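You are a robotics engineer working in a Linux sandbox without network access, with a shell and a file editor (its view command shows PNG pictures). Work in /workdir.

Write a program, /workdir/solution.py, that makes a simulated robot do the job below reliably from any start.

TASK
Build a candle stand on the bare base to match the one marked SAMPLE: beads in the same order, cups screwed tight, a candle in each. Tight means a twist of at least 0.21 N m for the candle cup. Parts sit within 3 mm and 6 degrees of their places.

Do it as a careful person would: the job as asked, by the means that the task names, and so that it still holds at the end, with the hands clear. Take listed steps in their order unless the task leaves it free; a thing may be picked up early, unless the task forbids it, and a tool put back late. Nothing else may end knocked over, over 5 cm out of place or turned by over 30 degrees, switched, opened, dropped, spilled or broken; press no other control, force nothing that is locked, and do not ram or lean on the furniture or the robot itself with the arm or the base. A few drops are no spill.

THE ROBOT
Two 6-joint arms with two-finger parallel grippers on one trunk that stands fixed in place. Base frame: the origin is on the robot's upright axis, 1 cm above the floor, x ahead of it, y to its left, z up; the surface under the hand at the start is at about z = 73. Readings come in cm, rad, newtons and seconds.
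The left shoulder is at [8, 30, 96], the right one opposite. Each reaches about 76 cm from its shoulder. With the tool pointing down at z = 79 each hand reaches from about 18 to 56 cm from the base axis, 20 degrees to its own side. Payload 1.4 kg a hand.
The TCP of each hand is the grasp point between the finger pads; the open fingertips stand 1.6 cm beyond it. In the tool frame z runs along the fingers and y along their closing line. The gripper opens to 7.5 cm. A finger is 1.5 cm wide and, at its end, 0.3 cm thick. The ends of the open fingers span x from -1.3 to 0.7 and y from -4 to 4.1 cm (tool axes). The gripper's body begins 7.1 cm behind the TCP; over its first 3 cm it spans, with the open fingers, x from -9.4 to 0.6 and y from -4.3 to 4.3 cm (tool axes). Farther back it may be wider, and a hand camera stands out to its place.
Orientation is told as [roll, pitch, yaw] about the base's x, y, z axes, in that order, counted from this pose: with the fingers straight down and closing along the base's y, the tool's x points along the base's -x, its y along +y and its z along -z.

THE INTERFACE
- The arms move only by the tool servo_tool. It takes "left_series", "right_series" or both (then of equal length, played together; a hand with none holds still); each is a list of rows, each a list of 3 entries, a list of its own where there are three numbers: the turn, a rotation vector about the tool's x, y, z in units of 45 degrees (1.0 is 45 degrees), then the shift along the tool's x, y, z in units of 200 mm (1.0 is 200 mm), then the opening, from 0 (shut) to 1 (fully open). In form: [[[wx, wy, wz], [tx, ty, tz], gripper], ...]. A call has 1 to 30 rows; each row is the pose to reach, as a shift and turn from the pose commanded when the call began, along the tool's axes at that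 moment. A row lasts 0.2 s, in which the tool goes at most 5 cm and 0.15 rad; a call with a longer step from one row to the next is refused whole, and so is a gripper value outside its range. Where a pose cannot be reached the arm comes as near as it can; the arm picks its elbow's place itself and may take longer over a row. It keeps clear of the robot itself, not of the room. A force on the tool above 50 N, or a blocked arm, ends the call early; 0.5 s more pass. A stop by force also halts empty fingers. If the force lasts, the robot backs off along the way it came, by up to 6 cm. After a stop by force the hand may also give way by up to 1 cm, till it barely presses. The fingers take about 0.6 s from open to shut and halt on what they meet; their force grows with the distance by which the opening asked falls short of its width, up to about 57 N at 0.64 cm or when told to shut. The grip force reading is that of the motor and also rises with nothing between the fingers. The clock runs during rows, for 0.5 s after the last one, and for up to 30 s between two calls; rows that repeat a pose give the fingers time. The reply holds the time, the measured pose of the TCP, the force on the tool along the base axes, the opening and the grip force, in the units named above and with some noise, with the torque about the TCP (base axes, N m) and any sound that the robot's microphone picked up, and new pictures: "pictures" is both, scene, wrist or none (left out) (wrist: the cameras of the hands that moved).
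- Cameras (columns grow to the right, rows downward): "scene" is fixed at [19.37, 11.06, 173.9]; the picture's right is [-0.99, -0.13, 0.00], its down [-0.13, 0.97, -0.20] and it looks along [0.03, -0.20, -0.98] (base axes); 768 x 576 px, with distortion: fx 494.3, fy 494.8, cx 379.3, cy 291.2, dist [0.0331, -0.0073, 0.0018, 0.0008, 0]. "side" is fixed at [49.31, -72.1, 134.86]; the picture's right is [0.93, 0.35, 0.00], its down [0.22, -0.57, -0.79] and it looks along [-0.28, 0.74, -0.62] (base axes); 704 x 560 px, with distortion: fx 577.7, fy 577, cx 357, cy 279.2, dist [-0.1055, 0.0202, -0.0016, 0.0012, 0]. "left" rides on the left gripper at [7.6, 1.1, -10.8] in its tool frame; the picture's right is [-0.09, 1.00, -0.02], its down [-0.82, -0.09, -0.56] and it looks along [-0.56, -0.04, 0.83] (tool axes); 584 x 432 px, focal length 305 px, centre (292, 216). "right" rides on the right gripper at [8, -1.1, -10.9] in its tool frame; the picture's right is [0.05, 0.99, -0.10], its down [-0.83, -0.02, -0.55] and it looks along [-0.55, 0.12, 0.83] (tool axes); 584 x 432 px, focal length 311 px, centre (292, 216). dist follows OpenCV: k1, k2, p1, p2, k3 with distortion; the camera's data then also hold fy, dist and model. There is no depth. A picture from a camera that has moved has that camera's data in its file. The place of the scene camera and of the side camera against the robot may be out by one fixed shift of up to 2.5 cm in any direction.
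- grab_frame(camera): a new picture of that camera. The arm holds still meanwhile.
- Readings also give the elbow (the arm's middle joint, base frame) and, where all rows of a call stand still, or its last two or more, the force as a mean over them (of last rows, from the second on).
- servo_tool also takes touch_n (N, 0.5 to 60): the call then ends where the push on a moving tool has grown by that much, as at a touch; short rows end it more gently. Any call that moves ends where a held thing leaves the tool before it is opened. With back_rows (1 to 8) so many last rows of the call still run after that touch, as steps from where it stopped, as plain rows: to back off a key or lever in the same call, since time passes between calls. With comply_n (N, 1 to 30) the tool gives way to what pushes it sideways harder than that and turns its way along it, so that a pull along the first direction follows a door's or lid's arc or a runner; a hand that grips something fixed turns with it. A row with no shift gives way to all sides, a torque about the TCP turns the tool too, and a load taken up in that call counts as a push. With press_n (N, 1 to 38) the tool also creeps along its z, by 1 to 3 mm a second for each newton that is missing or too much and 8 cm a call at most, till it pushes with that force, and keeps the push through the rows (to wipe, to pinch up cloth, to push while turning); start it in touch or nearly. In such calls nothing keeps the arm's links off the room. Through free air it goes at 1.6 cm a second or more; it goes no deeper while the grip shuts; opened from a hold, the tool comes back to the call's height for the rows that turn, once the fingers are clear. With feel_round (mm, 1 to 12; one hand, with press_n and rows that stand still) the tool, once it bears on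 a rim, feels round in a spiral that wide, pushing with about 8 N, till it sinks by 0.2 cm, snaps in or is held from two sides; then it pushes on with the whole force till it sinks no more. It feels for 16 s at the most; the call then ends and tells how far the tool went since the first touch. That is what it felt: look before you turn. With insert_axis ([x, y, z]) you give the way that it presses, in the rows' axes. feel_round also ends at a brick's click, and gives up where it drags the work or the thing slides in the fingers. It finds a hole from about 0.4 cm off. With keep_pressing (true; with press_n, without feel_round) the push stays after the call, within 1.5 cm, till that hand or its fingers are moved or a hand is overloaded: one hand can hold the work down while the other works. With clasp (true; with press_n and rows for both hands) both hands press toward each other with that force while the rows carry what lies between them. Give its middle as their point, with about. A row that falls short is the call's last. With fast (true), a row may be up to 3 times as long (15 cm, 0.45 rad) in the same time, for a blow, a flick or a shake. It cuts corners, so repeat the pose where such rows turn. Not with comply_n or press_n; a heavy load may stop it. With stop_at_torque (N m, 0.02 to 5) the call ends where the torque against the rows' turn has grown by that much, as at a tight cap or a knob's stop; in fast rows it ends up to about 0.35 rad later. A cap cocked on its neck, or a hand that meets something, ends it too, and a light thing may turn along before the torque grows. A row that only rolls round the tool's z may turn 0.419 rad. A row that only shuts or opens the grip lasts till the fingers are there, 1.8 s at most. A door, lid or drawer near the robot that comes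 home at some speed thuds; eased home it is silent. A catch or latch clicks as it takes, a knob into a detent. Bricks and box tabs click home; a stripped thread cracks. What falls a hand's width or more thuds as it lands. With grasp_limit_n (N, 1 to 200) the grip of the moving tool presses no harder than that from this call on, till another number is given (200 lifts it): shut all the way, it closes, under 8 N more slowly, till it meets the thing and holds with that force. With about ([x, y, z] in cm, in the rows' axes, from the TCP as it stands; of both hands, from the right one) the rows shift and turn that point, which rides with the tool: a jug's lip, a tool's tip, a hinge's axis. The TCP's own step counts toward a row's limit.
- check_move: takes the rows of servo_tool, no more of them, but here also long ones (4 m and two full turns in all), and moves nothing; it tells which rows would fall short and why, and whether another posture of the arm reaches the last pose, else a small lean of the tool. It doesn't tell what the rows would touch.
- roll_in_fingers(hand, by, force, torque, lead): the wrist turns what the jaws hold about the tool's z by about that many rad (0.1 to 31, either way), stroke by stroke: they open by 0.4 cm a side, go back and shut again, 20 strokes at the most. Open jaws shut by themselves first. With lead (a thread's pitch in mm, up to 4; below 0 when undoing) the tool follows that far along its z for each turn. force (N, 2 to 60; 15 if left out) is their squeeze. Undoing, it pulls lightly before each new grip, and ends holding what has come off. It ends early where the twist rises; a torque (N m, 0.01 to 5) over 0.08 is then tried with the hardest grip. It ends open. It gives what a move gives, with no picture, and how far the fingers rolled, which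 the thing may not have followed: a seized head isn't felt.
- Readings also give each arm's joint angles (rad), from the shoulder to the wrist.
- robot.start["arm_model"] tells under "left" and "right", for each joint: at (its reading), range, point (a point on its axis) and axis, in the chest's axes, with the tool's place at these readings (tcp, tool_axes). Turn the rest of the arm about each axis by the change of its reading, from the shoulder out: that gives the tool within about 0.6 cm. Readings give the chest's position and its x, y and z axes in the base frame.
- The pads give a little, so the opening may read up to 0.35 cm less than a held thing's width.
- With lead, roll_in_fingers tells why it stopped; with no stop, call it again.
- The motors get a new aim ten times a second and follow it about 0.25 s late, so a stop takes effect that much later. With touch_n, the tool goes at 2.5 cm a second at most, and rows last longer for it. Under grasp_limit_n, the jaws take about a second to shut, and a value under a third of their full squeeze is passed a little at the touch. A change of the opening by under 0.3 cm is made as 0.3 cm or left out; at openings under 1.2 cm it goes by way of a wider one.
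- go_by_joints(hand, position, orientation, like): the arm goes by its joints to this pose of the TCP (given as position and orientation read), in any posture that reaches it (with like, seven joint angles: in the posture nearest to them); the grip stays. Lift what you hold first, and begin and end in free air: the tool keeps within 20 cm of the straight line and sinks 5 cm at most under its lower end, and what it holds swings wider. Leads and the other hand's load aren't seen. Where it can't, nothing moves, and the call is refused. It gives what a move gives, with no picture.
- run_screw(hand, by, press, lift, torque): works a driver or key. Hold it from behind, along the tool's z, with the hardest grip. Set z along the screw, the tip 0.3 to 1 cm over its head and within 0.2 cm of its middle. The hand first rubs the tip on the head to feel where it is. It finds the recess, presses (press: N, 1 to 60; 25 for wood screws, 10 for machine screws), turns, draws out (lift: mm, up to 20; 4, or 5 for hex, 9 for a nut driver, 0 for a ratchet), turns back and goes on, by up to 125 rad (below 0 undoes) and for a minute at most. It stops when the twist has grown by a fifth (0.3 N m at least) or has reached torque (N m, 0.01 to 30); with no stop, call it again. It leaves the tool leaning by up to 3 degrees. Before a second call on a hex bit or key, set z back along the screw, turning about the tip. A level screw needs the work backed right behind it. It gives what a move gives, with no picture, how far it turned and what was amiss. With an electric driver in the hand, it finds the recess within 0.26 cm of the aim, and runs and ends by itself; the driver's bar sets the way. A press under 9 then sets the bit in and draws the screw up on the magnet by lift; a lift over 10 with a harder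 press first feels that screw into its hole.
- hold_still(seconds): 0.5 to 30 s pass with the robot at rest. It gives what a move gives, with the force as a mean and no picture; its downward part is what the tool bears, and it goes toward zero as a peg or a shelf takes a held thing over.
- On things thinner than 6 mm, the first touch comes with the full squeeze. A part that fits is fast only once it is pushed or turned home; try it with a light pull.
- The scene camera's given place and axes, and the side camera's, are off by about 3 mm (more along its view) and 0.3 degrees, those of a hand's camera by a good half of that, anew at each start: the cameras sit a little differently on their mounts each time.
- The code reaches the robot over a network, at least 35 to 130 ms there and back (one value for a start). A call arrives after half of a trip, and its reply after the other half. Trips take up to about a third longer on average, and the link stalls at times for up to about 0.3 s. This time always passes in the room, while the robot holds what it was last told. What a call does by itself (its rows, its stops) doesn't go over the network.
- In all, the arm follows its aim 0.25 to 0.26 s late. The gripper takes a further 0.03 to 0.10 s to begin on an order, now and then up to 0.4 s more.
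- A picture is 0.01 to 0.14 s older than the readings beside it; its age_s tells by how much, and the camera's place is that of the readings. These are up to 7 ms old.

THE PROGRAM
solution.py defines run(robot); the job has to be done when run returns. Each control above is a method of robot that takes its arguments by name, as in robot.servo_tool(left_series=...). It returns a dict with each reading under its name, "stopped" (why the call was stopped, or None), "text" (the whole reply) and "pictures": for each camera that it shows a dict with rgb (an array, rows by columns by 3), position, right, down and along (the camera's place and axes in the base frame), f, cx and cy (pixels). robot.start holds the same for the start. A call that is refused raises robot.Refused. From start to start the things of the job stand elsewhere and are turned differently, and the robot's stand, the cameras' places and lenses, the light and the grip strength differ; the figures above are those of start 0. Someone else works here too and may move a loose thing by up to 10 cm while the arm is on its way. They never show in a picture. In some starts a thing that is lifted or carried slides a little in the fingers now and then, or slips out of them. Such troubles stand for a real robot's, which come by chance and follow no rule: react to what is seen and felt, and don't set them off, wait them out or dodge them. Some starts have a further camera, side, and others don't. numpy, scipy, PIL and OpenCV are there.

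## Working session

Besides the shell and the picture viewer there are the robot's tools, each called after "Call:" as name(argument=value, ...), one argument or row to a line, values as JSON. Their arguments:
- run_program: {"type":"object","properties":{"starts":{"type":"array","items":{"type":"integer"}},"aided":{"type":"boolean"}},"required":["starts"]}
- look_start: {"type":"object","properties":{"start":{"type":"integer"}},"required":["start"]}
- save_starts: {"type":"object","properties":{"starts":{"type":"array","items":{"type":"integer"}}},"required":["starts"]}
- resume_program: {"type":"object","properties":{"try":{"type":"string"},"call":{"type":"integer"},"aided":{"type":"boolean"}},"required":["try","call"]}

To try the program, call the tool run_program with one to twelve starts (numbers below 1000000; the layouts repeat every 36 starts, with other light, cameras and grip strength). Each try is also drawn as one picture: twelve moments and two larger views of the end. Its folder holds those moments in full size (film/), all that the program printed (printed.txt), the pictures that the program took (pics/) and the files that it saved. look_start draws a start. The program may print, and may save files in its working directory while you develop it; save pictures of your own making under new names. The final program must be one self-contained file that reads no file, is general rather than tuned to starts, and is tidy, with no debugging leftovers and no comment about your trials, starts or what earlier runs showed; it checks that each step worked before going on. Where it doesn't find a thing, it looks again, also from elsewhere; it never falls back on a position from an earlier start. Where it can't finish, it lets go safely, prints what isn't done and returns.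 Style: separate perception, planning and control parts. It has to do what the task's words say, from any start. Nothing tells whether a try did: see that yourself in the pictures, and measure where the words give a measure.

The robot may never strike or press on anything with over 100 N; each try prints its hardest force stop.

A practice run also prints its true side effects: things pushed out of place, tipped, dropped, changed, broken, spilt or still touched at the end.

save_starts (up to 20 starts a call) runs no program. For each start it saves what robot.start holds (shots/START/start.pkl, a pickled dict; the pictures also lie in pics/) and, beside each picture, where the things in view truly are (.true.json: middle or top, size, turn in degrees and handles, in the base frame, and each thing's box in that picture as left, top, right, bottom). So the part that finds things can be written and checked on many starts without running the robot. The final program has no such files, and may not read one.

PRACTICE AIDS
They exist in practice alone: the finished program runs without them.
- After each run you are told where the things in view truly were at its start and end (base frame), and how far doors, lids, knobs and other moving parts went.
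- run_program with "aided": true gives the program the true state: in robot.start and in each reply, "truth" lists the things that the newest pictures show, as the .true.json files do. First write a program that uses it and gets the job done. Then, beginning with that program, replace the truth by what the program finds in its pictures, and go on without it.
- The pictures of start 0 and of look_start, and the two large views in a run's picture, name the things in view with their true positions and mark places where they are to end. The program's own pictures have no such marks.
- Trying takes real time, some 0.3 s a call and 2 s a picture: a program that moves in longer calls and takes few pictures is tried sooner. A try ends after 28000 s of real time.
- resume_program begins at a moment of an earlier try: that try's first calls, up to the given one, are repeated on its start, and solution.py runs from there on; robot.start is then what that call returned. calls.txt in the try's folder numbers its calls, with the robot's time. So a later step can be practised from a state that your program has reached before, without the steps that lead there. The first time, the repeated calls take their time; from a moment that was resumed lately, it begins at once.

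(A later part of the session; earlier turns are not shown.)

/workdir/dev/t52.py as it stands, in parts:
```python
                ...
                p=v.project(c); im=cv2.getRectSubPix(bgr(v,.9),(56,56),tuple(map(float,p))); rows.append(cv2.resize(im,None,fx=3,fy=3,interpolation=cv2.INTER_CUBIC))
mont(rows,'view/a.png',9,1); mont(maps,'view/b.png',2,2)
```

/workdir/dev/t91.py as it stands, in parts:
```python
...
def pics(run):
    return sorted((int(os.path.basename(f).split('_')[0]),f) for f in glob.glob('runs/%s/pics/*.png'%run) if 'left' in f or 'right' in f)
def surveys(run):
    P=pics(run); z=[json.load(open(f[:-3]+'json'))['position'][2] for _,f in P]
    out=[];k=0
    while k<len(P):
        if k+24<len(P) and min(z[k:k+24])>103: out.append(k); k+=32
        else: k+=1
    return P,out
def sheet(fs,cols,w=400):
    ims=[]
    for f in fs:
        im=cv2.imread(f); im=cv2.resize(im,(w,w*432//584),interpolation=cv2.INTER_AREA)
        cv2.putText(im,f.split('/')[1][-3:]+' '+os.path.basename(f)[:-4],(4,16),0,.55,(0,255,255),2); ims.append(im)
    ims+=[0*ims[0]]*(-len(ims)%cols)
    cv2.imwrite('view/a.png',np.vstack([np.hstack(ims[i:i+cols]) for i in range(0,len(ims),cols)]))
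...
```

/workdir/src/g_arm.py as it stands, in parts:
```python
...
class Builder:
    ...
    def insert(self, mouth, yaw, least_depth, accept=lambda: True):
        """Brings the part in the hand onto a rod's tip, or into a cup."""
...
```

Call:
run_program(
  starts=[280,281,282,283,284,285,286,287,288,289,290,291],
  aided=false,
)

```text
start 280: the program ran to its end; ended at 1418 s after 801 calls; force stops 0; side effects: none; picture: runs/050_start280/film.png
truly, at the start (base frame, cm): bare stand base middle [42.7, -6.7, 79.4], turned -93.0 degrees; crystal bead middle [59.7, 1.0, 75.1], turned 92.0 degrees; pearl bead middle [33.9, 18.0, 75.1], turned -175.0 degrees; wax candle middle [65.2, -22.1, 77.3], turned 156.0 degrees; metal bead middle [29.0, 3.5, 75.1], turned -19.0 degrees; pearl bead middle [50.1, 4.2, 75.1], turned 2.0 degrees; crystal bead middle [34.5, -1.2, 75.1], turned 145.0 degrees; metal bead middle [53.6, 14.9, 75.1], turned 131.0 degrees; wax candle middle [58.7, -14.3, 77.3], turned 130.0 degrees; crystal bead middle [34.7, 23.9, 75.1], turned -105.0 degrees; pearl bead middle [52.2, -5.0, 75.1], turned 31.0 degrees; wax candle middle [47.6, -25.1, 77.3], turned -150.0 degrees; candle cup middle [31.4, -21.1, 75.3], turned 47.0 degrees; candle cup middle [43.4, 9.6, 75.3], turned 16.0 degrees; candle cup middle [23.2, -25.9, 75.3], turned -178.0 degrees
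truly, at the end (base frame, cm): bare stand base middle [41.1, -13.6, 79.4], turned -102.0 degrees; crystal bead middle [41.0, -13.6, 81.0], turned 71.0 degrees; pearl bead middle [42.9, -5.4, 78.9], turned 138.0 degrees; wax candle middle [41.1, -13.6, 88.6], turned -170.0 degrees; metal bead middle [41.1, -13.6, 76.8], turned -49.0 degrees; pearl bead middle [41.2, -13.6, 78.9], turned -45.0 degrees; crystal bead middle [39.4, -21.9, 76.8], turned 85.0 degrees; metal bead middle [41.0, -13.6, 83.0], turned -155.0 degrees; wax candle middle [42.9, -5.4, 84.4], turned -17.0 degrees; crystal bead middle [42.8, -5.4, 76.8], turned -165.0 degrees; pearl bead middle [39.4, -21.8, 78.9], turned -88.0 degrees; wax candle middle [39.4, -21.8, 84.4], turned -143.0 degrees; candle cup middle [42.8, -5.4, 81.2], turned -156.0 degrees; candle cup middle [41.1, -13.6, 85.4], turned -71.0 degrees; candle cup middle [39.4, -21.8, 81.2], turned 53.0 degrees; earring box middle [39.7, 48.5, 74.8], turned -38.0 degrees
Done: the stand matches the sample.

start 281: the program ran to its end; ended at 1613 s after 928 calls; force stops 0; side effects: none; picture: runs/050_start281/film.png
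truly, at the start (base frame, cm): bare stand base middle [39.1, 6.4, 78.9], turned 10.0 degrees; crystal bead middle [71.6, -0.9, 74.4], turned -36.0 degrees; pearl bead middle [41.4, 17.0, 74.4], turned -87.0 degrees; wax candle middle [50.4, -11.9, 76.7], turned -161.0 degrees; metal bead middle [45.5, -11.0, 74.4], turned -113.0 degrees; pearl bead middle [49.3, 18.5, 74.4], turned -58.0 degrees; crystal bead middle [29.0, 18.9, 74.4], turned -54.0 degrees; metal bead middle [51.7, 42.3, 74.4], turned -68.0 degrees; wax candle middle [62.9, 5.2, 76.7], turned -69.0 degrees; crystal bead middle [43.3, 32.8, 74.4], turned 13.0 degrees; pearl bead middle [39.3, 39.8, 74.4], turned -3.0 degrees; wax candle middle [34.3, -13.2, 76.7], turned -136.0 degrees; candle cup middle [57.4, 22.1, 74.6], turned 169.0 degrees; candle cup middle [32.3, 25.6, 74.6], turned 65.0 degrees; candle cup middle [53.4, 36.7, 74.6], turned 126.0 degrees
truly, at the end (base frame, cm): bare stand base middle [39.7, 6.7, 78.9], turned 28.0 degrees; crystal bead middle [39.7, 6.8, 80.5], turned -92.0 degrees; pearl bead middle [47.4, 10.9, 78.4], turned -76.0 degrees; wax candle middle [47.4, 10.9, 84.1], turned -156.0 degrees; metal bead middle [39.7, 6.8, 82.7], turned 42.0 degrees; pearl bead middle [39.7, 6.7, 78.4], turned -137.0 degrees; crystal bead middle [32.1, 2.6, 76.2], turned -89.0 degrees; metal bead middle [39.8, 6.8, 76.2], turned 153.0 degrees; wax candle middle [39.8, 6.7, 88.5], turned -60.0 degrees; crystal bead middle [47.4, 10.9, 76.2], turned -26.0 degrees; pearl bead middle [32.1, 2.6, 78.4], turned -80.0 degrees; wax candle middle [32.1, 2.6, 84.1], turned -36.0 degrees; candle cup middle [39.7, 6.7, 85.2], turned 48.0 degrees; candle cup middle [32.0, 2.6, 80.8],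 turned 179.0 degrees; candle cup middle [47.5, 10.9, 80.8], turned -98.0 degrees; earring box middle [33.0, 67.3, 74.1], turned -102.0 degrees
Looking again: no hand can get at the crystal.
Done: the stand matches the sample.

start 282: the program ran to its end; ended at 1353 s after 728 calls; force stops 0; side effects: none; picture: runs/050_start282/film.png
truly, at the start (base frame, cm): bare stand base middle [42.0, -13.6, 79.7], turned -172.0 degrees; crystal bead middle [43.6, 12.5, 75.4], turned -66.0 degrees; pearl bead middle [61.9, 2.3, 75.4], turned 74.0 degrees; wax candle middle [32.7, -27.8, 77.5], turned -111.0 degrees; metal bead middle [25.6, -23.5, 75.4], turned 86.0 degrees; pearl bead middle [41.2, -30.2, 75.4], turned 143.0 degrees; crystal bead middle [59.8, 13.9, 75.4], turned 106.0 degrees; metal bead middle [48.5, 6.2, 75.4], turned -22.0 degrees; wax candle middle [47.4, -41.9, 77.5], turned -16.0 degrees; crystal bead middle [44.3, -4.9, 75.4], turned 50.0 degrees; pearl bead middle [42.5, 6.4, 75.4], turned 75.0 degrees; wax candle middle [26.9, -35.3, 77.5], turned 140.0 degrees; candle cup middle [47.7, -25.6, 75.6], turned 175.0 degrees; candle cup middle [23.3, -41.9, 75.6], turned -71.0 degrees; candle cup middle [34.6, 1.6, 75.6], turned -68.0 degrees; earring box middle [45.7, 36.2, 77.2], turned 72.0 degrees
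truly, at the end (base frame, cm): bare stand base middle [39.6, -15.2, 79.7], turned 174.0 degrees; crystal bead middle [47.9, -16.2, 77.1], turned -105.0 degrees; pearl bead middle [39.6, -15.3, 79.1], turned 36.0 degrees; wax candle middle [47.9, -16.2, 84.6], turned -98.0 degrees; metal bead middle [39.6, -15.2, 77.1], turned 43.0 degrees; pearl bead middle [31.4, -14.3, 79.1], turned -143.0 degrees; crystal bead middle [39.7, -15.3, 81.2], turned 45.0 degrees; metal bead middle [39.7, -15.3, 83.3], turned -38.0 degrees; wax candle middle [39.7, -15.3, 88.7], turned 24.0 degrees; crystal bead middle [31.4, -14.3, 77.1], turned 89.0 degrees; pearl bead middle [47.9, -16.2, 79.1], turned 121.0 degrees; wax candle middle [31.4, -14.4, 84.6], turned -174.0 degrees; candle cup middle [47.9, -16.1, 81.4], turned -150.0 degrees; candle cup middle [31.4, -14.3, 81.4], turned -162.0 degrees; candle cup middle [39.6, -15.2, 85.6], turned -63.0 degrees; earring box middle [45.7, 36.2, 77.2], turned 72.0 degrees
truly, parts that move: pink mailer right front ear turns from 90 (shut) to 0 (open) degrees: -0 at the start, -0 to -0 on the way, -0 at the end
Done: the stand matches the sample.

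start 283: the program ran to its end; ended at 1216 s after 687 calls; force stops 0; side effects: none; picture: runs/050_start283/film.png
truly, at the start (base frame, cm): bare stand base middle [39.8, 0.9, 79.9], turned 97.0 degrees; crystal bead middle [31.0, 42.5, 75.5], turned -64.0 degrees; pearl bead middle [30.2, -5.8, 75.5], turned 64.0 degrees; wax candle middle [25.9, -13.7, 77.7], turned 37.0 degrees; metal bead middle [20.9, 32.5, 75.5], turned -73.0 degrees; pearl bead middle [24.1, 13.0, 75.5], turned 120.0 degrees; crystal bead middle [30.5, 21.6, 75.5], turned 9.0 degrees; metal bead middle [46.1, 31.1, 75.5], turned 45.0 degrees; wax candle middle [24.0, 1.0, 77.7], turned 41.0 degrees; crystal bead middle [52.2, 11.9, 75.5], turned -11.0 degrees; pearl bead middle [24.1, 38.9, 75.5], turned -19.0 degrees; wax candle middle [56.2, -19.7, 77.7], turned -176.0 degrees; candle cup middle [38.3, 23.3, 75.7], turned 174.0 degrees; candle cup middle [44.0, 26.8, 75.7], turned 108.0 degrees; candle cup middle [54.3, -2.6, 75.7], turned 91.0 degrees; sample candle stand middle [66.5, 21.8, 83.5], turned -56.0 degrees
truly, at the end (base frame, cm): bare stand base middle [38.2, 7.8, 79.9], turned 86.0 degrees; crystal bead middle [38.8, 16.4, 77.2], turned -114.0 degrees; pearl bead middle [38.1, 7.8, 79.4], turned 86.0 degrees; wax candle middle [38.8, 16.4, 85.0], turned 111.0 degrees; metal bead middle [38.2, 7.8, 83.7], turned -135.0 degrees; pearl bead middle [38.8, 16.4, 79.4], turned -175.0 degrees; crystal bead middle [37.5, -0.7, 77.2], turned -1.0 degrees; metal bead middle [38.2, 7.8, 77.2], turned -35.0 degrees; wax candle middle [37.5, -0.7, 85.0], turned 55.0 degrees; crystal bead middle [38.2, 7.9, 81.5], turned 36.0 degrees; pearl bead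 middle [37.5, -0.7, 79.4], turned -137.0 degrees; wax candle middle [38.2, 7.8, 89.3], turned -120.0 degrees; candle cup middle [37.5, -0.7, 81.8], turned -46.0 degrees; candle cup middle [38.9, 16.3, 81.8], turned -40.0 degrees; candle cup middle [38.2, 7.8, 86.0], turned -78.0 degrees; earring box middle [28.5, 60.0, 76.7], turned -122.0 degrees
Done: the stand matches the sample.

start 284: the program ran to its end; ended at 1591 s after 931 calls; force stops 0; side effects: none; picture: runs/050_start284/film.png
truly, at the start (base frame, cm): bare stand base middle [34.3, 3.9, 79.1], turned -158.0 degrees; crystal bead middle [35.8, 18.8, 74.9], turned 7.0 degrees; pearl bead middle [42.3, 22.4, 74.9], turned 43.0 degrees; wax candle middle [33.5, -7.0, 77.0], turned -56.0 degrees; metal bead middle [51.6, -4.5, 74.9], turned 148.0 degrees; pearl bead middle [47.5, 10.8, 74.9], turned 93.0 degrees; crystal bead middle [51.7, 28.4, 74.9], turned 90.0 degrees; metal bead middle [55.9, -1.5, 74.9], turned 113.0 degrees; wax candle middle [49.4, -16.2, 77.0], turned -141.0 degrees; crystal bead middle [50.6, 22.4, 74.9], turned -48.0 degrees; pearl bead middle [25.5, 33.3, 74.9], turned 158.0 degrees; wax candle middle [40.4, -16.0, 77.0], turned -85.0 degrees; candle cup middle [27.3, -16.7, 75.1], turned -40.0 degrees; candle cup middle [29.0, 18.3, 75.1], turned 177.0 degrees; candle cup middle [26.4, 11.4, 75.1], turned 17.0 degrees; earring box middle [27.4, 54.8, 74.7], turned -63.0 degrees
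truly, at the end (base frame, cm): bare stand base middle [35.7, 5.2, 79.1], turned -158.0 degrees; crystal bead middle [28.1, 2.1, 76.6], turned -28.0 degrees; pearl bead middle [43.4, 8.2, 78.6], turned 21.0 degrees; wax candle middle [28.1, 2.2, 84.0], turned -55.0 degrees; metal bead middle [35.7, 5.1, 76.6], turned 172.0 degrees; pearl bead middle [35.7, 5.2, 78.6], turned 30.0 degrees; crystal bead middle [35.8, 5.1, 80.7], turned 63.0 degrees; metal bead middle [35.7, 5.1, 82.7], turned 110.0 degrees; wax candle middle [35.7, 5.2, 88.1], turned -120.0 degrees; crystal bead middle [43.3, 8.2, 76.6], turned -69.0 degrees; pearl bead middle [28.1, 2.1, 78.6], turned 47.0 degrees; wax candle middle [43.4, 8.2, 84.0], turned -57.0 degrees; candle cup middle [35.7, 5.2, 85.0], turned -32.0 degrees; candle cup middle [28.1, 2.1, 80.9], turned 155.0 degrees; candle cup middle [43.3, 8.2, 80.9], turned 36.0 degrees; earring box middle [27.4, 54.8, 74.7], turned -63.0 degrees
Done: the stand matches the sample.

start 285: the program ran to its end; ended at 1753 s after 1003 calls; force stops 1, the hardest at 50 N; side effects: none; picture: runs/050_start285/film.png
truly, at the start (base frame, cm): bare stand base middle [48.4, 7.8, 78.8], turned -81.0 degrees; crystal bead middle [29.7, 27.3, 74.4], turned 52.0 degrees; pearl bead middle [35.2, 27.4, 74.4], turned 75.0 degrees; wax candle middle [57.1, -11.4, 76.6], turned -179.0 degrees; metal bead middle [41.4, 29.0, 74.4], turned 127.0 degrees; pearl bead middle [48.2, 24.2, 74.4], turned 102.0 degrees; crystal bead middle [34.6, 7.6, 74.4], turned 118.0 degrees; metal bead middle [55.4, 26.6, 74.4], turned -159.0 degrees; wax candle middle [40.9, -10.6, 76.6], turned 57.0 degrees; crystal bead middle [50.3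, -22.1, 74.4], turned -52.0 degrees; pearl bead middle [20.2, 30.0, 74.4], turned -10.0 degrees; wax candle middle [65.5, -5.5, 76.6], turned -69.0 degrees; candle cup middle [32.1, 21.7, 74.6], turned 89.0 degrees; candle cup middle [51.4, -14.1, 74.6], turned -98.0 degrees; candle cup middle [39.7, 21.0, 74.6], turned 167.0 degrees; earring box middle [13.2, 48.1, 74.1], turned -105.0 degrees
truly, at the end (base frame, cm): bare stand base middle [41.3, 9.9, 78.8], turned -121.0 degrees; crystal bead middle [36.9, 2.7, 76.1], turned 35.0 degrees; pearl bead middle [37.0, 2.7, 78.2], turned 38.0 degrees; wax candle middle [45.7, 17.2, 83.8], turned -45.0 degrees; metal bead middle [41.2, 10.0, 76.1], turned 100.0 degrees; pearl bead middle [45.6, 17.3, 78.3], turned 81.0 degrees; crystal bead middle [45.7, 17.3, 76.1], turned -145.0 degrees; metal bead middle [41.3, 10.0, 82.5], turned 131.0 degrees; wax candle middle [36.9, 2.7, 83.8], turned 170.0 degrees; crystal bead middle [41.3, 10.0, 80.4], turned 76.0 degrees; pearl bead middle [41.2, 10.0, 78.3], turned 44.0 degrees; wax candle middle [41.3, 10.0, 88.1], turned 50.0 degrees; candle cup middle [36.9, 2.7, 80.6], turned 116.0 degrees; candle cup middle [41.3, 9.9, 84.8], turned 128.0 degrees; candle cup middle [45.6, 17.2, 80.6], turned -64.0 degrees; earring box middle [13.2, 48.1, 74.1], turned -105.0 degrees
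Looking again: the left arm stopped: stopped in row 5 (left hand): the held thing left the tool; the commanded pose is now the measured one.
Done: the stand matches the sample.

start 286: the program ran to its end; ended at 1513 s after 832 calls; force stops 0; side effects: none; picture: runs/050_start286/film.png
truly, at the start (base frame, cm): bare stand base middle [40.8, 4.7, 79.9], turned 64.0 degrees; crystal bead middle [32.7, -11.7, 75.6], turned 133.0 degrees; pearl bead middle [23.6, -25.0, 75.6], turned -22.0 degrees; wax candle middle [40.5, -21.2, 77.8], turned 13.0 degrees; metal bead middle [38.6, 35.2, 75.6], turned 111.0 degrees; pearl bead middle [62.1, 23.1, 75.6], turned 108.0 degrees; crystal bead middle [27.9, 6.7, 75.6], turned 74.0 degrees; metal bead middle [43.9, 27.6, 75.6], turned 174.0 degrees; wax candle middle [27.4, -16.6, 77.8], turned -108.0 degrees; crystal bead middle [29.0, 25.5, 75.6], turned 163.0 degrees; pearl bead middle [53.2, 7.5, 75.6], turned -41.0 degrees; wax candle middle [31.6, -26.1, 77.8], turned 171.0 degrees; candle cup middle [22.0, -8.0, 75.9], turned -31.0 degrees; candle cup middle [29.5, 17.7, 75.9], turned -73.0 degrees; candle cup middle [25.9, 40.3, 75.9], turned 77.0 degrees; sample candle stand middle [66.8, 3.3, 83.4], turned -112.0 degrees
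truly, at the end (base frame, cm): bare stand base middle [40.3, 6.2, 79.9], turned 65.0 degrees; crystal bead middle [40.4, 6.2, 81.5], turned 95.0 degrees; pearl bead middle [40.4, 6.2, 79.4], turned 148.0 degrees; wax candle middle [43.9, 13.8, 84.8], turned 33.0 degrees; metal bead middle [40.3, 6.3, 77.3], turned 65.0 degrees; pearl bead middle [43.8, 13.8, 79.4], turned 55.0 degrees; crystal bead middle [43.8, 13.8, 77.3], turned 97.0 degrees; metal bead middle [40.3, 6.3, 83.5], turned 139.0 degrees; wax candle middle [36.8, -1.3, 84.8], turned -163.0 degrees; crystal bead middle [36.8, -1.3, 77.3], turned 127.0 degrees; pearl bead middle [36.8, -1.3, 79.4], turned 12.0 degrees; wax candle middle [40.4, 6.3, 89.0], turned -120.0 degrees; candle cup middle [40.3, 6.2, 85.8], turned 37.0 degrees; candle cup middle [43.9, 13.7, 81.7], turned -48.0 degrees; candle cup middle [36.8, -1.3, 81.7], turned -63.0 degrees; earring box middle [36.8, 56.2, 75.4], turned -115.0 degrees
Done: the stand matches the sample.

start 287: the program ran to its end; ended at 1429 s after 830 calls; force stops 0; side effects: none; picture: runs/050_start287/film.png
truly, at the start (base frame, cm): bare stand base middle [52.5, 10.0, 80.6], turned -93.0 degrees; crystal bead middle [62.0, 6.1, 76.1], turned 63.0 degrees; pearl bead middle [41.2, -15.4, 76.1], turned -2.0 degrees; wax candle middle [59.7, -6.5, 78.3], turned -14.0 degrees; metal bead middle [49.7, -6.9, 76.1], turned 128.0 degrees; pearl bead middle [37.8, -0.8, 76.1], turned -129.0 degrees; crystal bead middle [54.2, 38.0, 76.1], turned -139.0 degrees; metal bead middle [33.9, -13.1, 76.1], turned -128.0 degrees; wax candle middle [65.3, -3.6, 78.3], turned 174.0 degrees; crystal bead middle [45.1, 8.9, 76.1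], turned 33.0 degrees; pearl bead middle [43.1, 37.4, 76.1], turned 107.0 degrees; wax candle middle [63.7, -18.0, 78.3], turned 138.0 degrees; candle cup middle [33.4, -23.4, 76.3], turned 22.0 degrees; candle cup middle [64.9, 27.6, 76.3], turned 68.0 degrees; candle cup middle [45.2, 21.4, 76.3], turned 122.0 degrees
truly, at the end (base frame, cm): bare stand base middle [38.1, 16.6, 80.6], turned -93.0 degrees; crystal bead middle [38.1, 16.7, 82.2], turned 92.0 degrees; pearl bead middle [38.0, 16.7, 80.0], turned 41.0 degrees; wax candle middle [37.7, 8.0, 85.7], turned 12.0 degrees; metal bead middle [38.2, 16.7, 84.3], turned 86.0 degrees; pearl bead middle [38.5, 25.3, 80.0], turned -88.0 degrees; crystal bead middle [38.4, 25.3, 77.9], turned -142.0 degrees; metal bead middle [38.1, 16.7, 77.9], turned 168.0 degrees; wax candle middle [38.5, 25.4, 85.7], turned 131.0 degrees; crystal bead middle [37.7, 8.1, 77.9], turned 27.0 degrees; pearl bead middle [37.6, 8.0, 80.0], turned 61.0 degrees; wax candle middle [38.1, 16.7, 90.0], turned 172.0 degrees; candle cup middle [38.1, 16.6, 86.8], turned -32.0 degrees; candle cup middle [38.5, 25.3, 82.4], turned -40.0 degrees; candle cup middle [37.7, 8.0, 82.4], turned -16.0 degrees; earring box middle [50.1, 55.8, 75.9], turned -69.0 degrees
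Looking again: a metal is not where it was.
Done: the stand matches the sample.

start 288: the program ran to its end; ended at 1275 s after 716 calls; force stops 0; side effects: none; picture: runs/050_start288/film.png
truly, at the start (base frame, cm): bare stand base middle [33.8, -7.1, 78.6], turned -99.0 degrees; crystal bead middle [47.8, 12.0, 74.1], turned -46.0 degrees; pearl bead middle [23.2, 0.3, 74.1], turned -117.0 degrees; wax candle middle [18.6, -22.3, 76.4], turned -17.0 degrees; metal bead middle [35.8, 9.3, 74.1], turned 10.0 degrees; pearl bead middle [25.8, 12.9, 74.1], turned -120.0 degrees; crystal bead middle [22.9, -34.9, 74.1], turned -149.0 degrees; metal bead middle [53.8, -0.8, 74.1], turned 74.0 degrees; wax candle middle [24.7, -16.2, 76.4], turned -149.0 degrees; crystal bead middle [31.3, 11.7, 74.1], turned -114.0 degrees; pearl bead middle [35.1, 27.7, 74.1], turned -128.0 degrees; wax candle middle [48.6, -19.7, 76.4], turned -65.0 degrees; candle cup middle [37.0, -34.3, 74.4], turned 68.0 degrees; candle cup middle [56.3, 5.2, 74.4], turned 112.0 degrees; candle cup middle [39.5, 16.5, 74.4], turned -111.0 degrees; earring box middle [45.7, 44.1, 73.9], turned -86.0 degrees
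truly, at the end (base frame, cm): bare stand base middle [33.9, -7.0, 78.6], turned -99.0 degrees; crystal bead middle [33.9, -7.0, 80.2], turned -149.0 degrees; pearl bead middle [32.7, -15.5, 78.0], turned -164.0 degrees; wax candle middle [33.9, -7.0, 88.0], turned 6.0 degrees; metal bead middle [33.9, -7.0, 75.9], turned 41.0 degrees; pearl bead middle [35.2, 1.4, 78.0], turned -138.0 degrees; crystal bead middle [32.7, -15.5, 75.9], turned 165.0 degrees; metal bead middle [33.9, -7.0, 82.3], turned 82.0 degrees; wax candle middle [32.5, -15.5, 83.7], turned 143.0 degrees; crystal bead middle [35.2, 1.5, 75.9], turned -65.0 degrees; pearl bead middle [33.9, -7.1, 78.0], turned 109.0 degrees; wax candle middle [35.2, 1.5, 83.7], turned -31.0 degrees; candle cup middle [32.6, -15.5, 80.4], turned -144.0 degrees; candle cup middle [33.9, -7.0, 84.7], turned -173.0 degrees; candle cup middle [35.2, 1.5, 80.4], turned -25.0 degrees; earring box middle [45.7, 44.1, 73.9], turned -86.0 degrees
truly, parts that move: pink mailer right inner wall turns from 90 (shut) to 0 (open) degrees: -0 at the start, -0 to -0 on the way, -0 at the end; pink mailer tuck flap turns from 90 (shut) to 0 (open) degrees: -0 at the start, -0 to -0 on the way, -0 at the end
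Done: the stand matches the sample.

start 289: the program ran to its end; ended at 1413 s after 797 calls; force stops 0; side effects: none; picture: runs/050_start289/film.png
truly, at the start (base frame, cm): bare stand base middle [57.0, 13.7, 79.1], turned 110.0 degrees; crystal bead middle [40.1, 18.2, 74.9], turned -64.0 degrees; pearl bead middle [64.1, 18.3, 74.9], turned -168.0 degrees; wax candle middle [41.0, 1.3, 77.1], turned -136.0 degrees; metal bead middle [43.5, 32.7, 74.9], turned 10.0 degrees; pearl bead middle [30.5, 43.0, 74.9], turned -45.0 degrees; crystal bead middle [50.9, -11.7, 74.9], turned -1.0 degrees; metal bead middle [43.8, 41.6, 74.9], turned -94.0 degrees; wax candle middle [64.2, -8.0, 77.1], turned -15.0 degrees; crystal bead middle [48.2, 10.1, 74.9], turned 89.0 degrees; pearl bead middle [38.1, 28.9, 74.9], turned 60.0 degrees; wax candle middle [37.4, 5.6, 77.1], turned -87.0 degrees; candle cup middle [40.7, 48.7, 75.2], turned -70.0 degrees; candle cup middle [38.5, -18.0, 75.2], turned -70.0 degrees; candle cup middle [69.1, 10.5, 75.2], turned 163.0 degrees
truly, at the end (base frame, cm): bare stand base middle [45.1, 21.8, 79.1], turned 41.0 degrees; crystal bead middle [39.0, 16.5, 76.6], turned -113.0 degrees; pearl bead middle [45.1, 21.8, 78.6], turned 177.0 degrees; wax candle middle [51.4, 27.1, 84.0], turned -99.0 degrees; metal bead middle [45.1, 21.7, 76.6], turned -23.0 degrees; pearl bead middle [39.0, 16.4, 78.6], turned -113.0 degrees; crystal bead middle [45.1, 21.7, 80.7], turned 161.0 degrees; metal bead middle [45.1, 21.8, 82.7], turned -124.0 degrees; wax candle middle [45.2, 21.8, 88.1], turned 29.0 degrees; crystal bead middle [51.4, 27.1, 76.6], turned 111.0 degrees; pearl bead middle [51.4, 27.2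, 78.6], turned 42.0 degrees; wax candle middle [39.0, 16.5, 84.0], turned -71.0 degrees; candle cup middle [38.9, 16.4, 80.9], turned 32.0 degrees; candle cup middle [51.3, 27.1, 80.9], turned 149.0 degrees; candle cup middle [45.1, 21.8, 85.0], turned 93.0 degrees; earring box middle [37.5, 66.1, 74.8], turned -61.0 degrees
Done: the stand matches the sample.

start 290: the program ran to its end; ended at 1367 s after 749 calls; force stops 0; side effects: none; picture: runs/050_start290/film.png
truly, at the start (base frame, cm): bare stand base middle [43.9, 9.7, 79.8], turned -69.0 degrees; crystal bead middle [52.6, 17.7, 75.4], turned 123.0 degrees; pearl bead middle [29.1, 28.1, 75.4], turned 140.0 degrees; wax candle middle [48.4, -15.0, 77.7], turned -36.0 degrees; metal bead middle [31.2, 18.0, 75.4], turned -25.0 degrees; pearl bead middle [30.6, 4.6, 75.4], turned -128.0 degrees; crystal bead middle [59.5, 33.4, 75.4], turned 18.0 degrees; metal bead middle [33.9, 33.4, 75.4], turned -46.0 degrees; wax candle middle [31.8, -12.6, 77.7], turned 9.0 degrees; crystal bead middle [22.9, 44.0, 75.4], turned -135.0 degrees; pearl bead middle [50.7, -8.8, 75.4], turned 62.0 degrees; wax candle middle [60.8, -2.0, 77.7], turned -152.0 degrees; candle cup middle [36.2, 24.8, 75.7], turned 103.0 degrees; candle cup middle [31.2, -1.2, 75.7], turned -106.0 degrees; candle cup middle [36.1, 2.8, 75.7], turned 117.0 degrees; earring box middle [28.0, 63.6, 76.7], turned -85.0 degrees
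truly, at the end (base frame, cm): bare stand base middle [43.3, 18.3, 79.8], turned -108.0 degrees; crystal bead middle [40.7, 10.3, 77.2], turned 109.0 degrees; pearl bead middle [40.7, 10.2, 79.3], turned 115.0 degrees; wax candle middle [46.0, 26.4, 84.9], turned 27.0 degrees; metal bead middle [43.2, 18.3, 77.2], turned 0.0 degrees; pearl bead middle [45.9, 26.4, 79.3], turned -84.0 degrees; crystal bead middle [45.9, 26.4, 77.2], turned 115.0 degrees; metal bead middle [43.3, 18.4, 83.5], turned -69.0 degrees; wax candle middle [40.7, 10.3, 84.9], turned 98.0 degrees; crystal bead middle [43.3, 18.4, 81.4], turned 138.0 degrees; pearl bead middle [43.4, 18.3, 79.3], turned -29.0 degrees; wax candle middle [43.3, 18.3, 89.1], turned -140.0 degrees; candle cup middle [40.7, 10.2, 81.7], turned -112.0 degrees; candle cup middle [46.0, 26.4, 81.7], turned -155.0 degrees; candle cup middle [43.3, 18.3, 85.9], turned 38.0 degrees; earring box middle [28.0, 63.6, 76.7], turned -85.0 degrees
Done: the stand matches the sample.

start 291: the program ran to its end; ended at 1527 s after 846 calls; force stops 0; side effects: none; picture: runs/050_start291/film.png
truly, at the start (base frame, cm): bare stand base middle [58.5, 5.1, 80.1], turned 88.0 degrees; crystal bead middle [31.1, 9.5, 75.8], turned -134.0 degrees; pearl bead middle [33.2, 27.4, 75.8], turned -111.0 degrees; wax candle middle [37.9, -2.3, 78.0], turned 17.0 degrees; metal bead middle [45.0, 19.7, 75.8], turned -150.0 degrees; pearl bead middle [58.4, -14.3, 75.8], turned -3.0 degrees; crystal bead middle [46.3, 29.8, 75.8], turned 70.0 degrees; metal bead middle [42.3, 0.8, 75.8], turned -1.0 degrees; wax candle middle [64.0, -20.4, 78.0], turned 9.0 degrees; crystal bead middle [47.8, 13.1,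 75.8], turned -15.0 degrees; pearl bead middle [43.9, -10.6, 75.8], turned -138.0 degrees; wax candle middle [58.9, -18.6, 78.0], turned 93.0 degrees; candle cup middle [55.6, 37.5, 76.1], turned 168.0 degrees; candle cup middle [54.0, 30.2, 76.1], turned 121.0 degrees; candle cup middle [42.6, 12.0, 76.1], turned -179.0 degrees; earring box middle [40.6, 55.3, 75.6], turned -46.0 degrees
truly, at the end (base frame, cm): bare stand base middle [41.3, 40.8, 80.1], turned 28.0 degrees; crystal bead middle [34.2, 36.9, 77.5], turned 177.0 degrees; pearl bead middle [34.2, 36.9, 79.5], turned -152.0 degrees; wax candle middle [34.1, 37.0, 84.9], turned 77.0 degrees; metal bead middle [41.3, 40.8, 77.5], turned -119.0 degrees; pearl bead middle [41.4, 40.8, 79.5], turned -67.0 degrees; crystal bead middle [48.5, 44.6, 77.5], turned 90.0 degrees; metal bead middle [41.4, 40.8, 83.6], turned 29.0 degrees; wax candle middle [41.3, 40.8, 89.0], turned 100.0 degrees; crystal bead middle [41.4, 40.8, 81.6], turned 23.0 degrees; pearl bead middle [48.6, 44.7, 79.5], turned -104.0 degrees; wax candle middle [48.6, 44.6, 84.9], turned 46.0 degrees; candle cup middle [41.3, 40.8, 85.9], turned -38.0 degrees; candle cup middle [48.6, 44.6, 81.8], turned -138.0 degrees; candle cup middle [34.1, 36.9, 81.8], turned -56.0 degrees; earring box middle [40.6, 55.3, 75.6], turned -46.0 degrees
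Looking again: a crystal is not where it was.
Done: the stand matches the sample.
```

```bash
cd /workdir && ls runs/050_start285 && cat runs/050_start285/printed.txt && head -5 runs/050_start285/calls.txt && grep -n -i -E "stop|force" runs/050_start285/calls.txt | head -40; cat dev/t91.py
```

```text
calls.txt
film
film.png
pics
printed.txt
solution.py
Looking again: the left arm stopped: stopped in row 5 (left hand): the held thing left the tool; the commanded pose is now the measured one.
Done: the stand matches the sample.
1 0.8 s servo_tool
2 1.6 s servo_tool
3 3.8 s servo_tool
4 5.5 s servo_tool
5 9.6 s servo_tool
import glob,re,sys,os,json,cv2,numpy as np
def pics(run):
    return sorted((int(os.path.basename(f).split('_')[0]),f) for f in glob.glob('runs/%s/pics/*.png'%run) if 'left' in f or 'right' in f)
def surveys(run):
    P=pics(run); z=[json.load(open(f[:-3]+'json'))['position'][2] for _,f in P]
    out=[];k=0
    while k<len(P):
        if k+24<len(P) and min(z[k:k+24])>103: out.append(k); k+=32
        else: k+=1
    return P,out
def sheet(fs,cols,w=400):
    ims=[]
    for f in fs:
        im=cv2.imread(f); im=cv2.resize(im,(w,w*432//584),interpolation=cv2.INTER_AREA)
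        cv2.putText(im,f.split('/')[1][-3:]+' '+os.path.basename(f)[:-4],(4,16),0,.55,(0,255,255),2); ims.append(im)
    ims+=[0*ims[0]]*(-len(ims)%cols)
    cv2.imwrite('view/a.png',np.vstack([np.hstack(ims[i:i+cols]) for i in range(0,len(ims),cols)]))
if __name__=='__main__':
    fs=[]
    for s in (274,266,273):
        P,S=surveys('048_start%d'%s); print(s,[P[k][0] for k in S])
        k=S[-1]; fs+=[P[i][1] for i in (k-3,k-1,k+30,k+32)]
    P=pics('048_start267'); fs+=[P[i][1] for i in (-14,-8,-4,-1)]
    sheet(fs,4)
```

View /workdir/runs/050_start285/film.png

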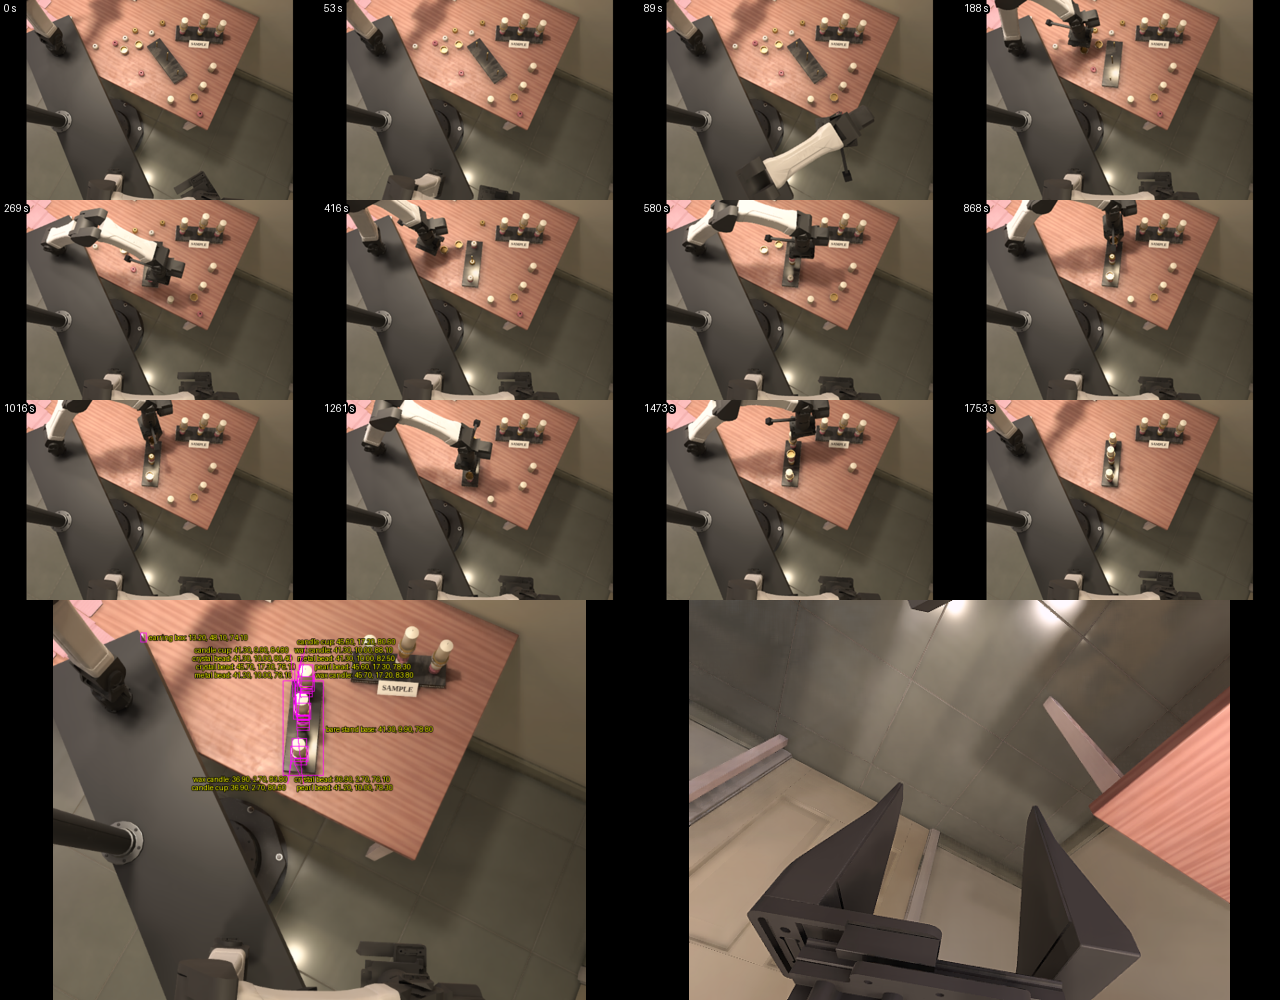

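```bash
cd /workdir && cat > dev/t92.py <<'EOF'
import sys; sys.path.insert(0,'dev')
from t91 import *
fs=[]
for s in (285,281,287,291):
    P,S=surveys('050_start%d'%s); print(s,[P[k][0] for k in S], len(P))
    k=S[-1]; print([P[i][0] for i in range(k-8,k+1)], [P[i][0] for i in range(k+28,k+36)])
    fs+=[P[i][1] for i in (k-4,k-1,k+30,k+33)]
sheet(fs,4)
EOF
python3 dev/t92.py; ls runs/050_start285/pics | head -5; ls runs | tail -15; ls runs/050_start285/film
```

```text
285 [0, 949] 274
[915, 918, 920, 926, 929, 934, 936, 939, 949] [1006, 1009, 1011, 1013, 1015, 1017, 1020, 1022]
281 [0, 281] 262
[256, 259, 262, 264, 266, 268, 270, 274, 281] [341, 343, 347, 352, 355, 358, 360, 367]
287 [0, 225] 251
[197, 200, 202, 205, 208, 212, 214, 219, 225] [286, 288, 292, 297, 299, 302, 304, 308]
291 [0, 115] 239
[74, 76, 79, 83, 85, 102, 104, 108, 115] [178, 180, 184, 187, 189, 192, 195, 197]
000_left.json
000_left.png
000_right.json
000_right.png
000_scene.json
049_start277
049_start278
049_start279
050_start280
050_start281
050_start282
050_start283
050_start284
050_start285
050_start286
050_start287
050_start288
050_start289
050_start290
050_start291
00_0s.png
01_53s.png
02_89s.png
03_188s.png
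04_269s.png
05_416s.png
06_580s.png
07_868s.png
08_1016s.png
09_1261s.png
10_1473s.png
11_1753s.png
```

View /workdir/view/a.png

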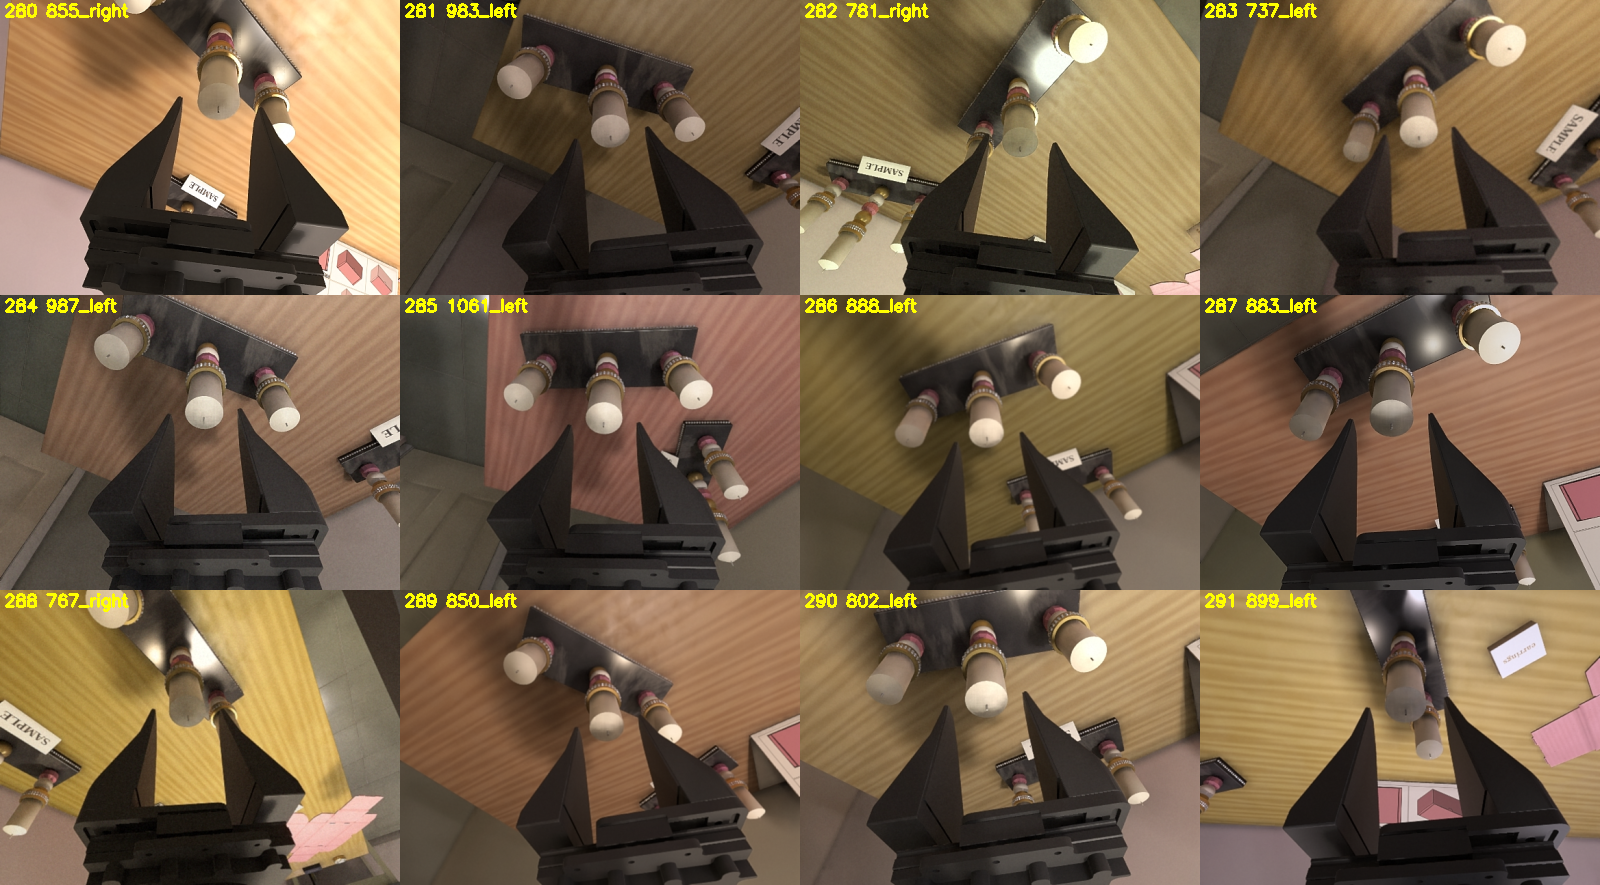

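```bash
cd /workdir && cmp solution.py dev/final_v4.py && cmp solution.py runs/050_start291/solution.py && echo "solution.py is the tested file"
grep -n -E "open\(|pickle|truth|imwrite|imread|np\.load|np\.save|DBG" solution.py | head
cat > dev/t93.py <<'EOF'
import sys; sys.path.insert(0,'dev')
from t91 import *
ims=[]
for s in range(280,292):
    f=sorted(glob.glob('runs/050_start%d/film/*.png'%s))[-1]
    im=cv2.imread(f); im=cv2.resize(im,(480,360),interpolation=cv2.INTER_AREA)
    cv2.putText(im,str(s),(4,20),0,.7,(0,255,255),2); ims.append(im)
cv2.imwrite('view/b.png',np.vstack([np.hstack(ims[i:i+4]) for i in range(0,12,4)]))
sheet([pics('050_start%d'%s)[-1][1] for s in range(280,292)],4)
EOF
python3 dev/t93.py
grep -n -i -E "TIGHT|twist" solution.py | head -40
```

```text
solution.py is the tested file
1697:    def twist(self, hand):
1749:        self.idle_twists = [0.1]  # what the wrist reads while it turns a cup that runs freely
2019:    # twists in N m beyond the wrist's own friction; the task's measure is 0.21, the rest is reserve
2020:    SEATED, TIGHT, AMPLE = 0.11, 0.25, 0.34
2072:        """Turns on by a small step. Returns the twist that the wrist reads."""
2074:        return self.arm.body.twist(self.arm.hand)
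2082:        """Turns the cup on till the sweep ends or the twist rises. Returns whether there is room left for a pull."""
2085:            self.arm.idle_twists.append(self.arm.body.twist(self.arm.hand))
2088:    def pull_tight(self, force, tare):
2089:        """Turns on in small steps till the twist is ample or grows no more. Returns it, or 0 if the cup is free."""
2090:        friction = np.interp(self.angle / DEG, [10, 140], [tare, max(tare, np.median(self.arm.idle_twists))])
2092:        twists = [0.0]
2093:        while self.angle < self.sweep and len(twists) < 12 and not self.slide:
2094:            twist = self.nudge() - friction
2097:            twists.append(twist)
2098:            if (twist := max(np.mean(twists[-2:]), twist - 0.1)) > self.AMPLE:
2099:                return twist
2100:            if len(twists) > 4 and np.mean(twists[-3:]) < self.SEATED:
2102:            if len(twists) > 6 and np.mean(twists[-3:]) < np.mean(twists[-6:-3]) + 0.04:
2104:        return max(np.mean(twists[-4:]), 0.0)
2115:        self.site = None  # where the base stood before the first cup was tightened
2220:        """Turns the rod's cup on, stroke by stroke, till it takes a twist or the fingers slide. Returns both."""
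2227:            wrench, twist = Wrench(arm, scene.on_stand(scene.base, seat_of(rod, ROD_BEADS[rod])), sweep), 0.0
2230:                self.tares[rod] = np.median(arm.idle_twists) if wrench.slide else tare
2232:                twist = wrench.pull_tight(force, self.tares[rod])
2234:            wrench.angle -= 3 * DEG * (twist > 0)
2236:            if twist or slide:
2239:                return twist, slide
2245:        raise Setback("the cup doesn't come tight")
2248:        """Returns a base that has turned or crept along to its site, by the cup; unpressed, that takes little twist."""
2266:    def tighten(self, rod):
2267:        """Screws the rod's cup tight and leaves the base at its site. Returns the twist that the cup has taken.
2274:        for enough in np.interp(range(6), [0, 2], [Wrench.AMPLE, Wrench.TIGHT]):
2275:            twist, slide = self.screw_down(rod, force, best > Wrench.SEATED)
2277:            best, force = max(best, twist), np.clip(force + (-6 if slide else 6), 18, 42)
2301:        self.twists = {}  # by rod: the twist that its cup has been tightened with
2393:            steps += [(rod, step) for step in kinds[:-1] + ["tighten"] * (rod not in self.twists) + kinds[-1:]]
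2394:        return sorted(steps, key=lambda step: (step[1] == "candle", step[1] in ("cup", "tighten")))
2429:    def tighten(self, rod):
2431:        self.twists[rod] = self.builder.tighten(rod)
```

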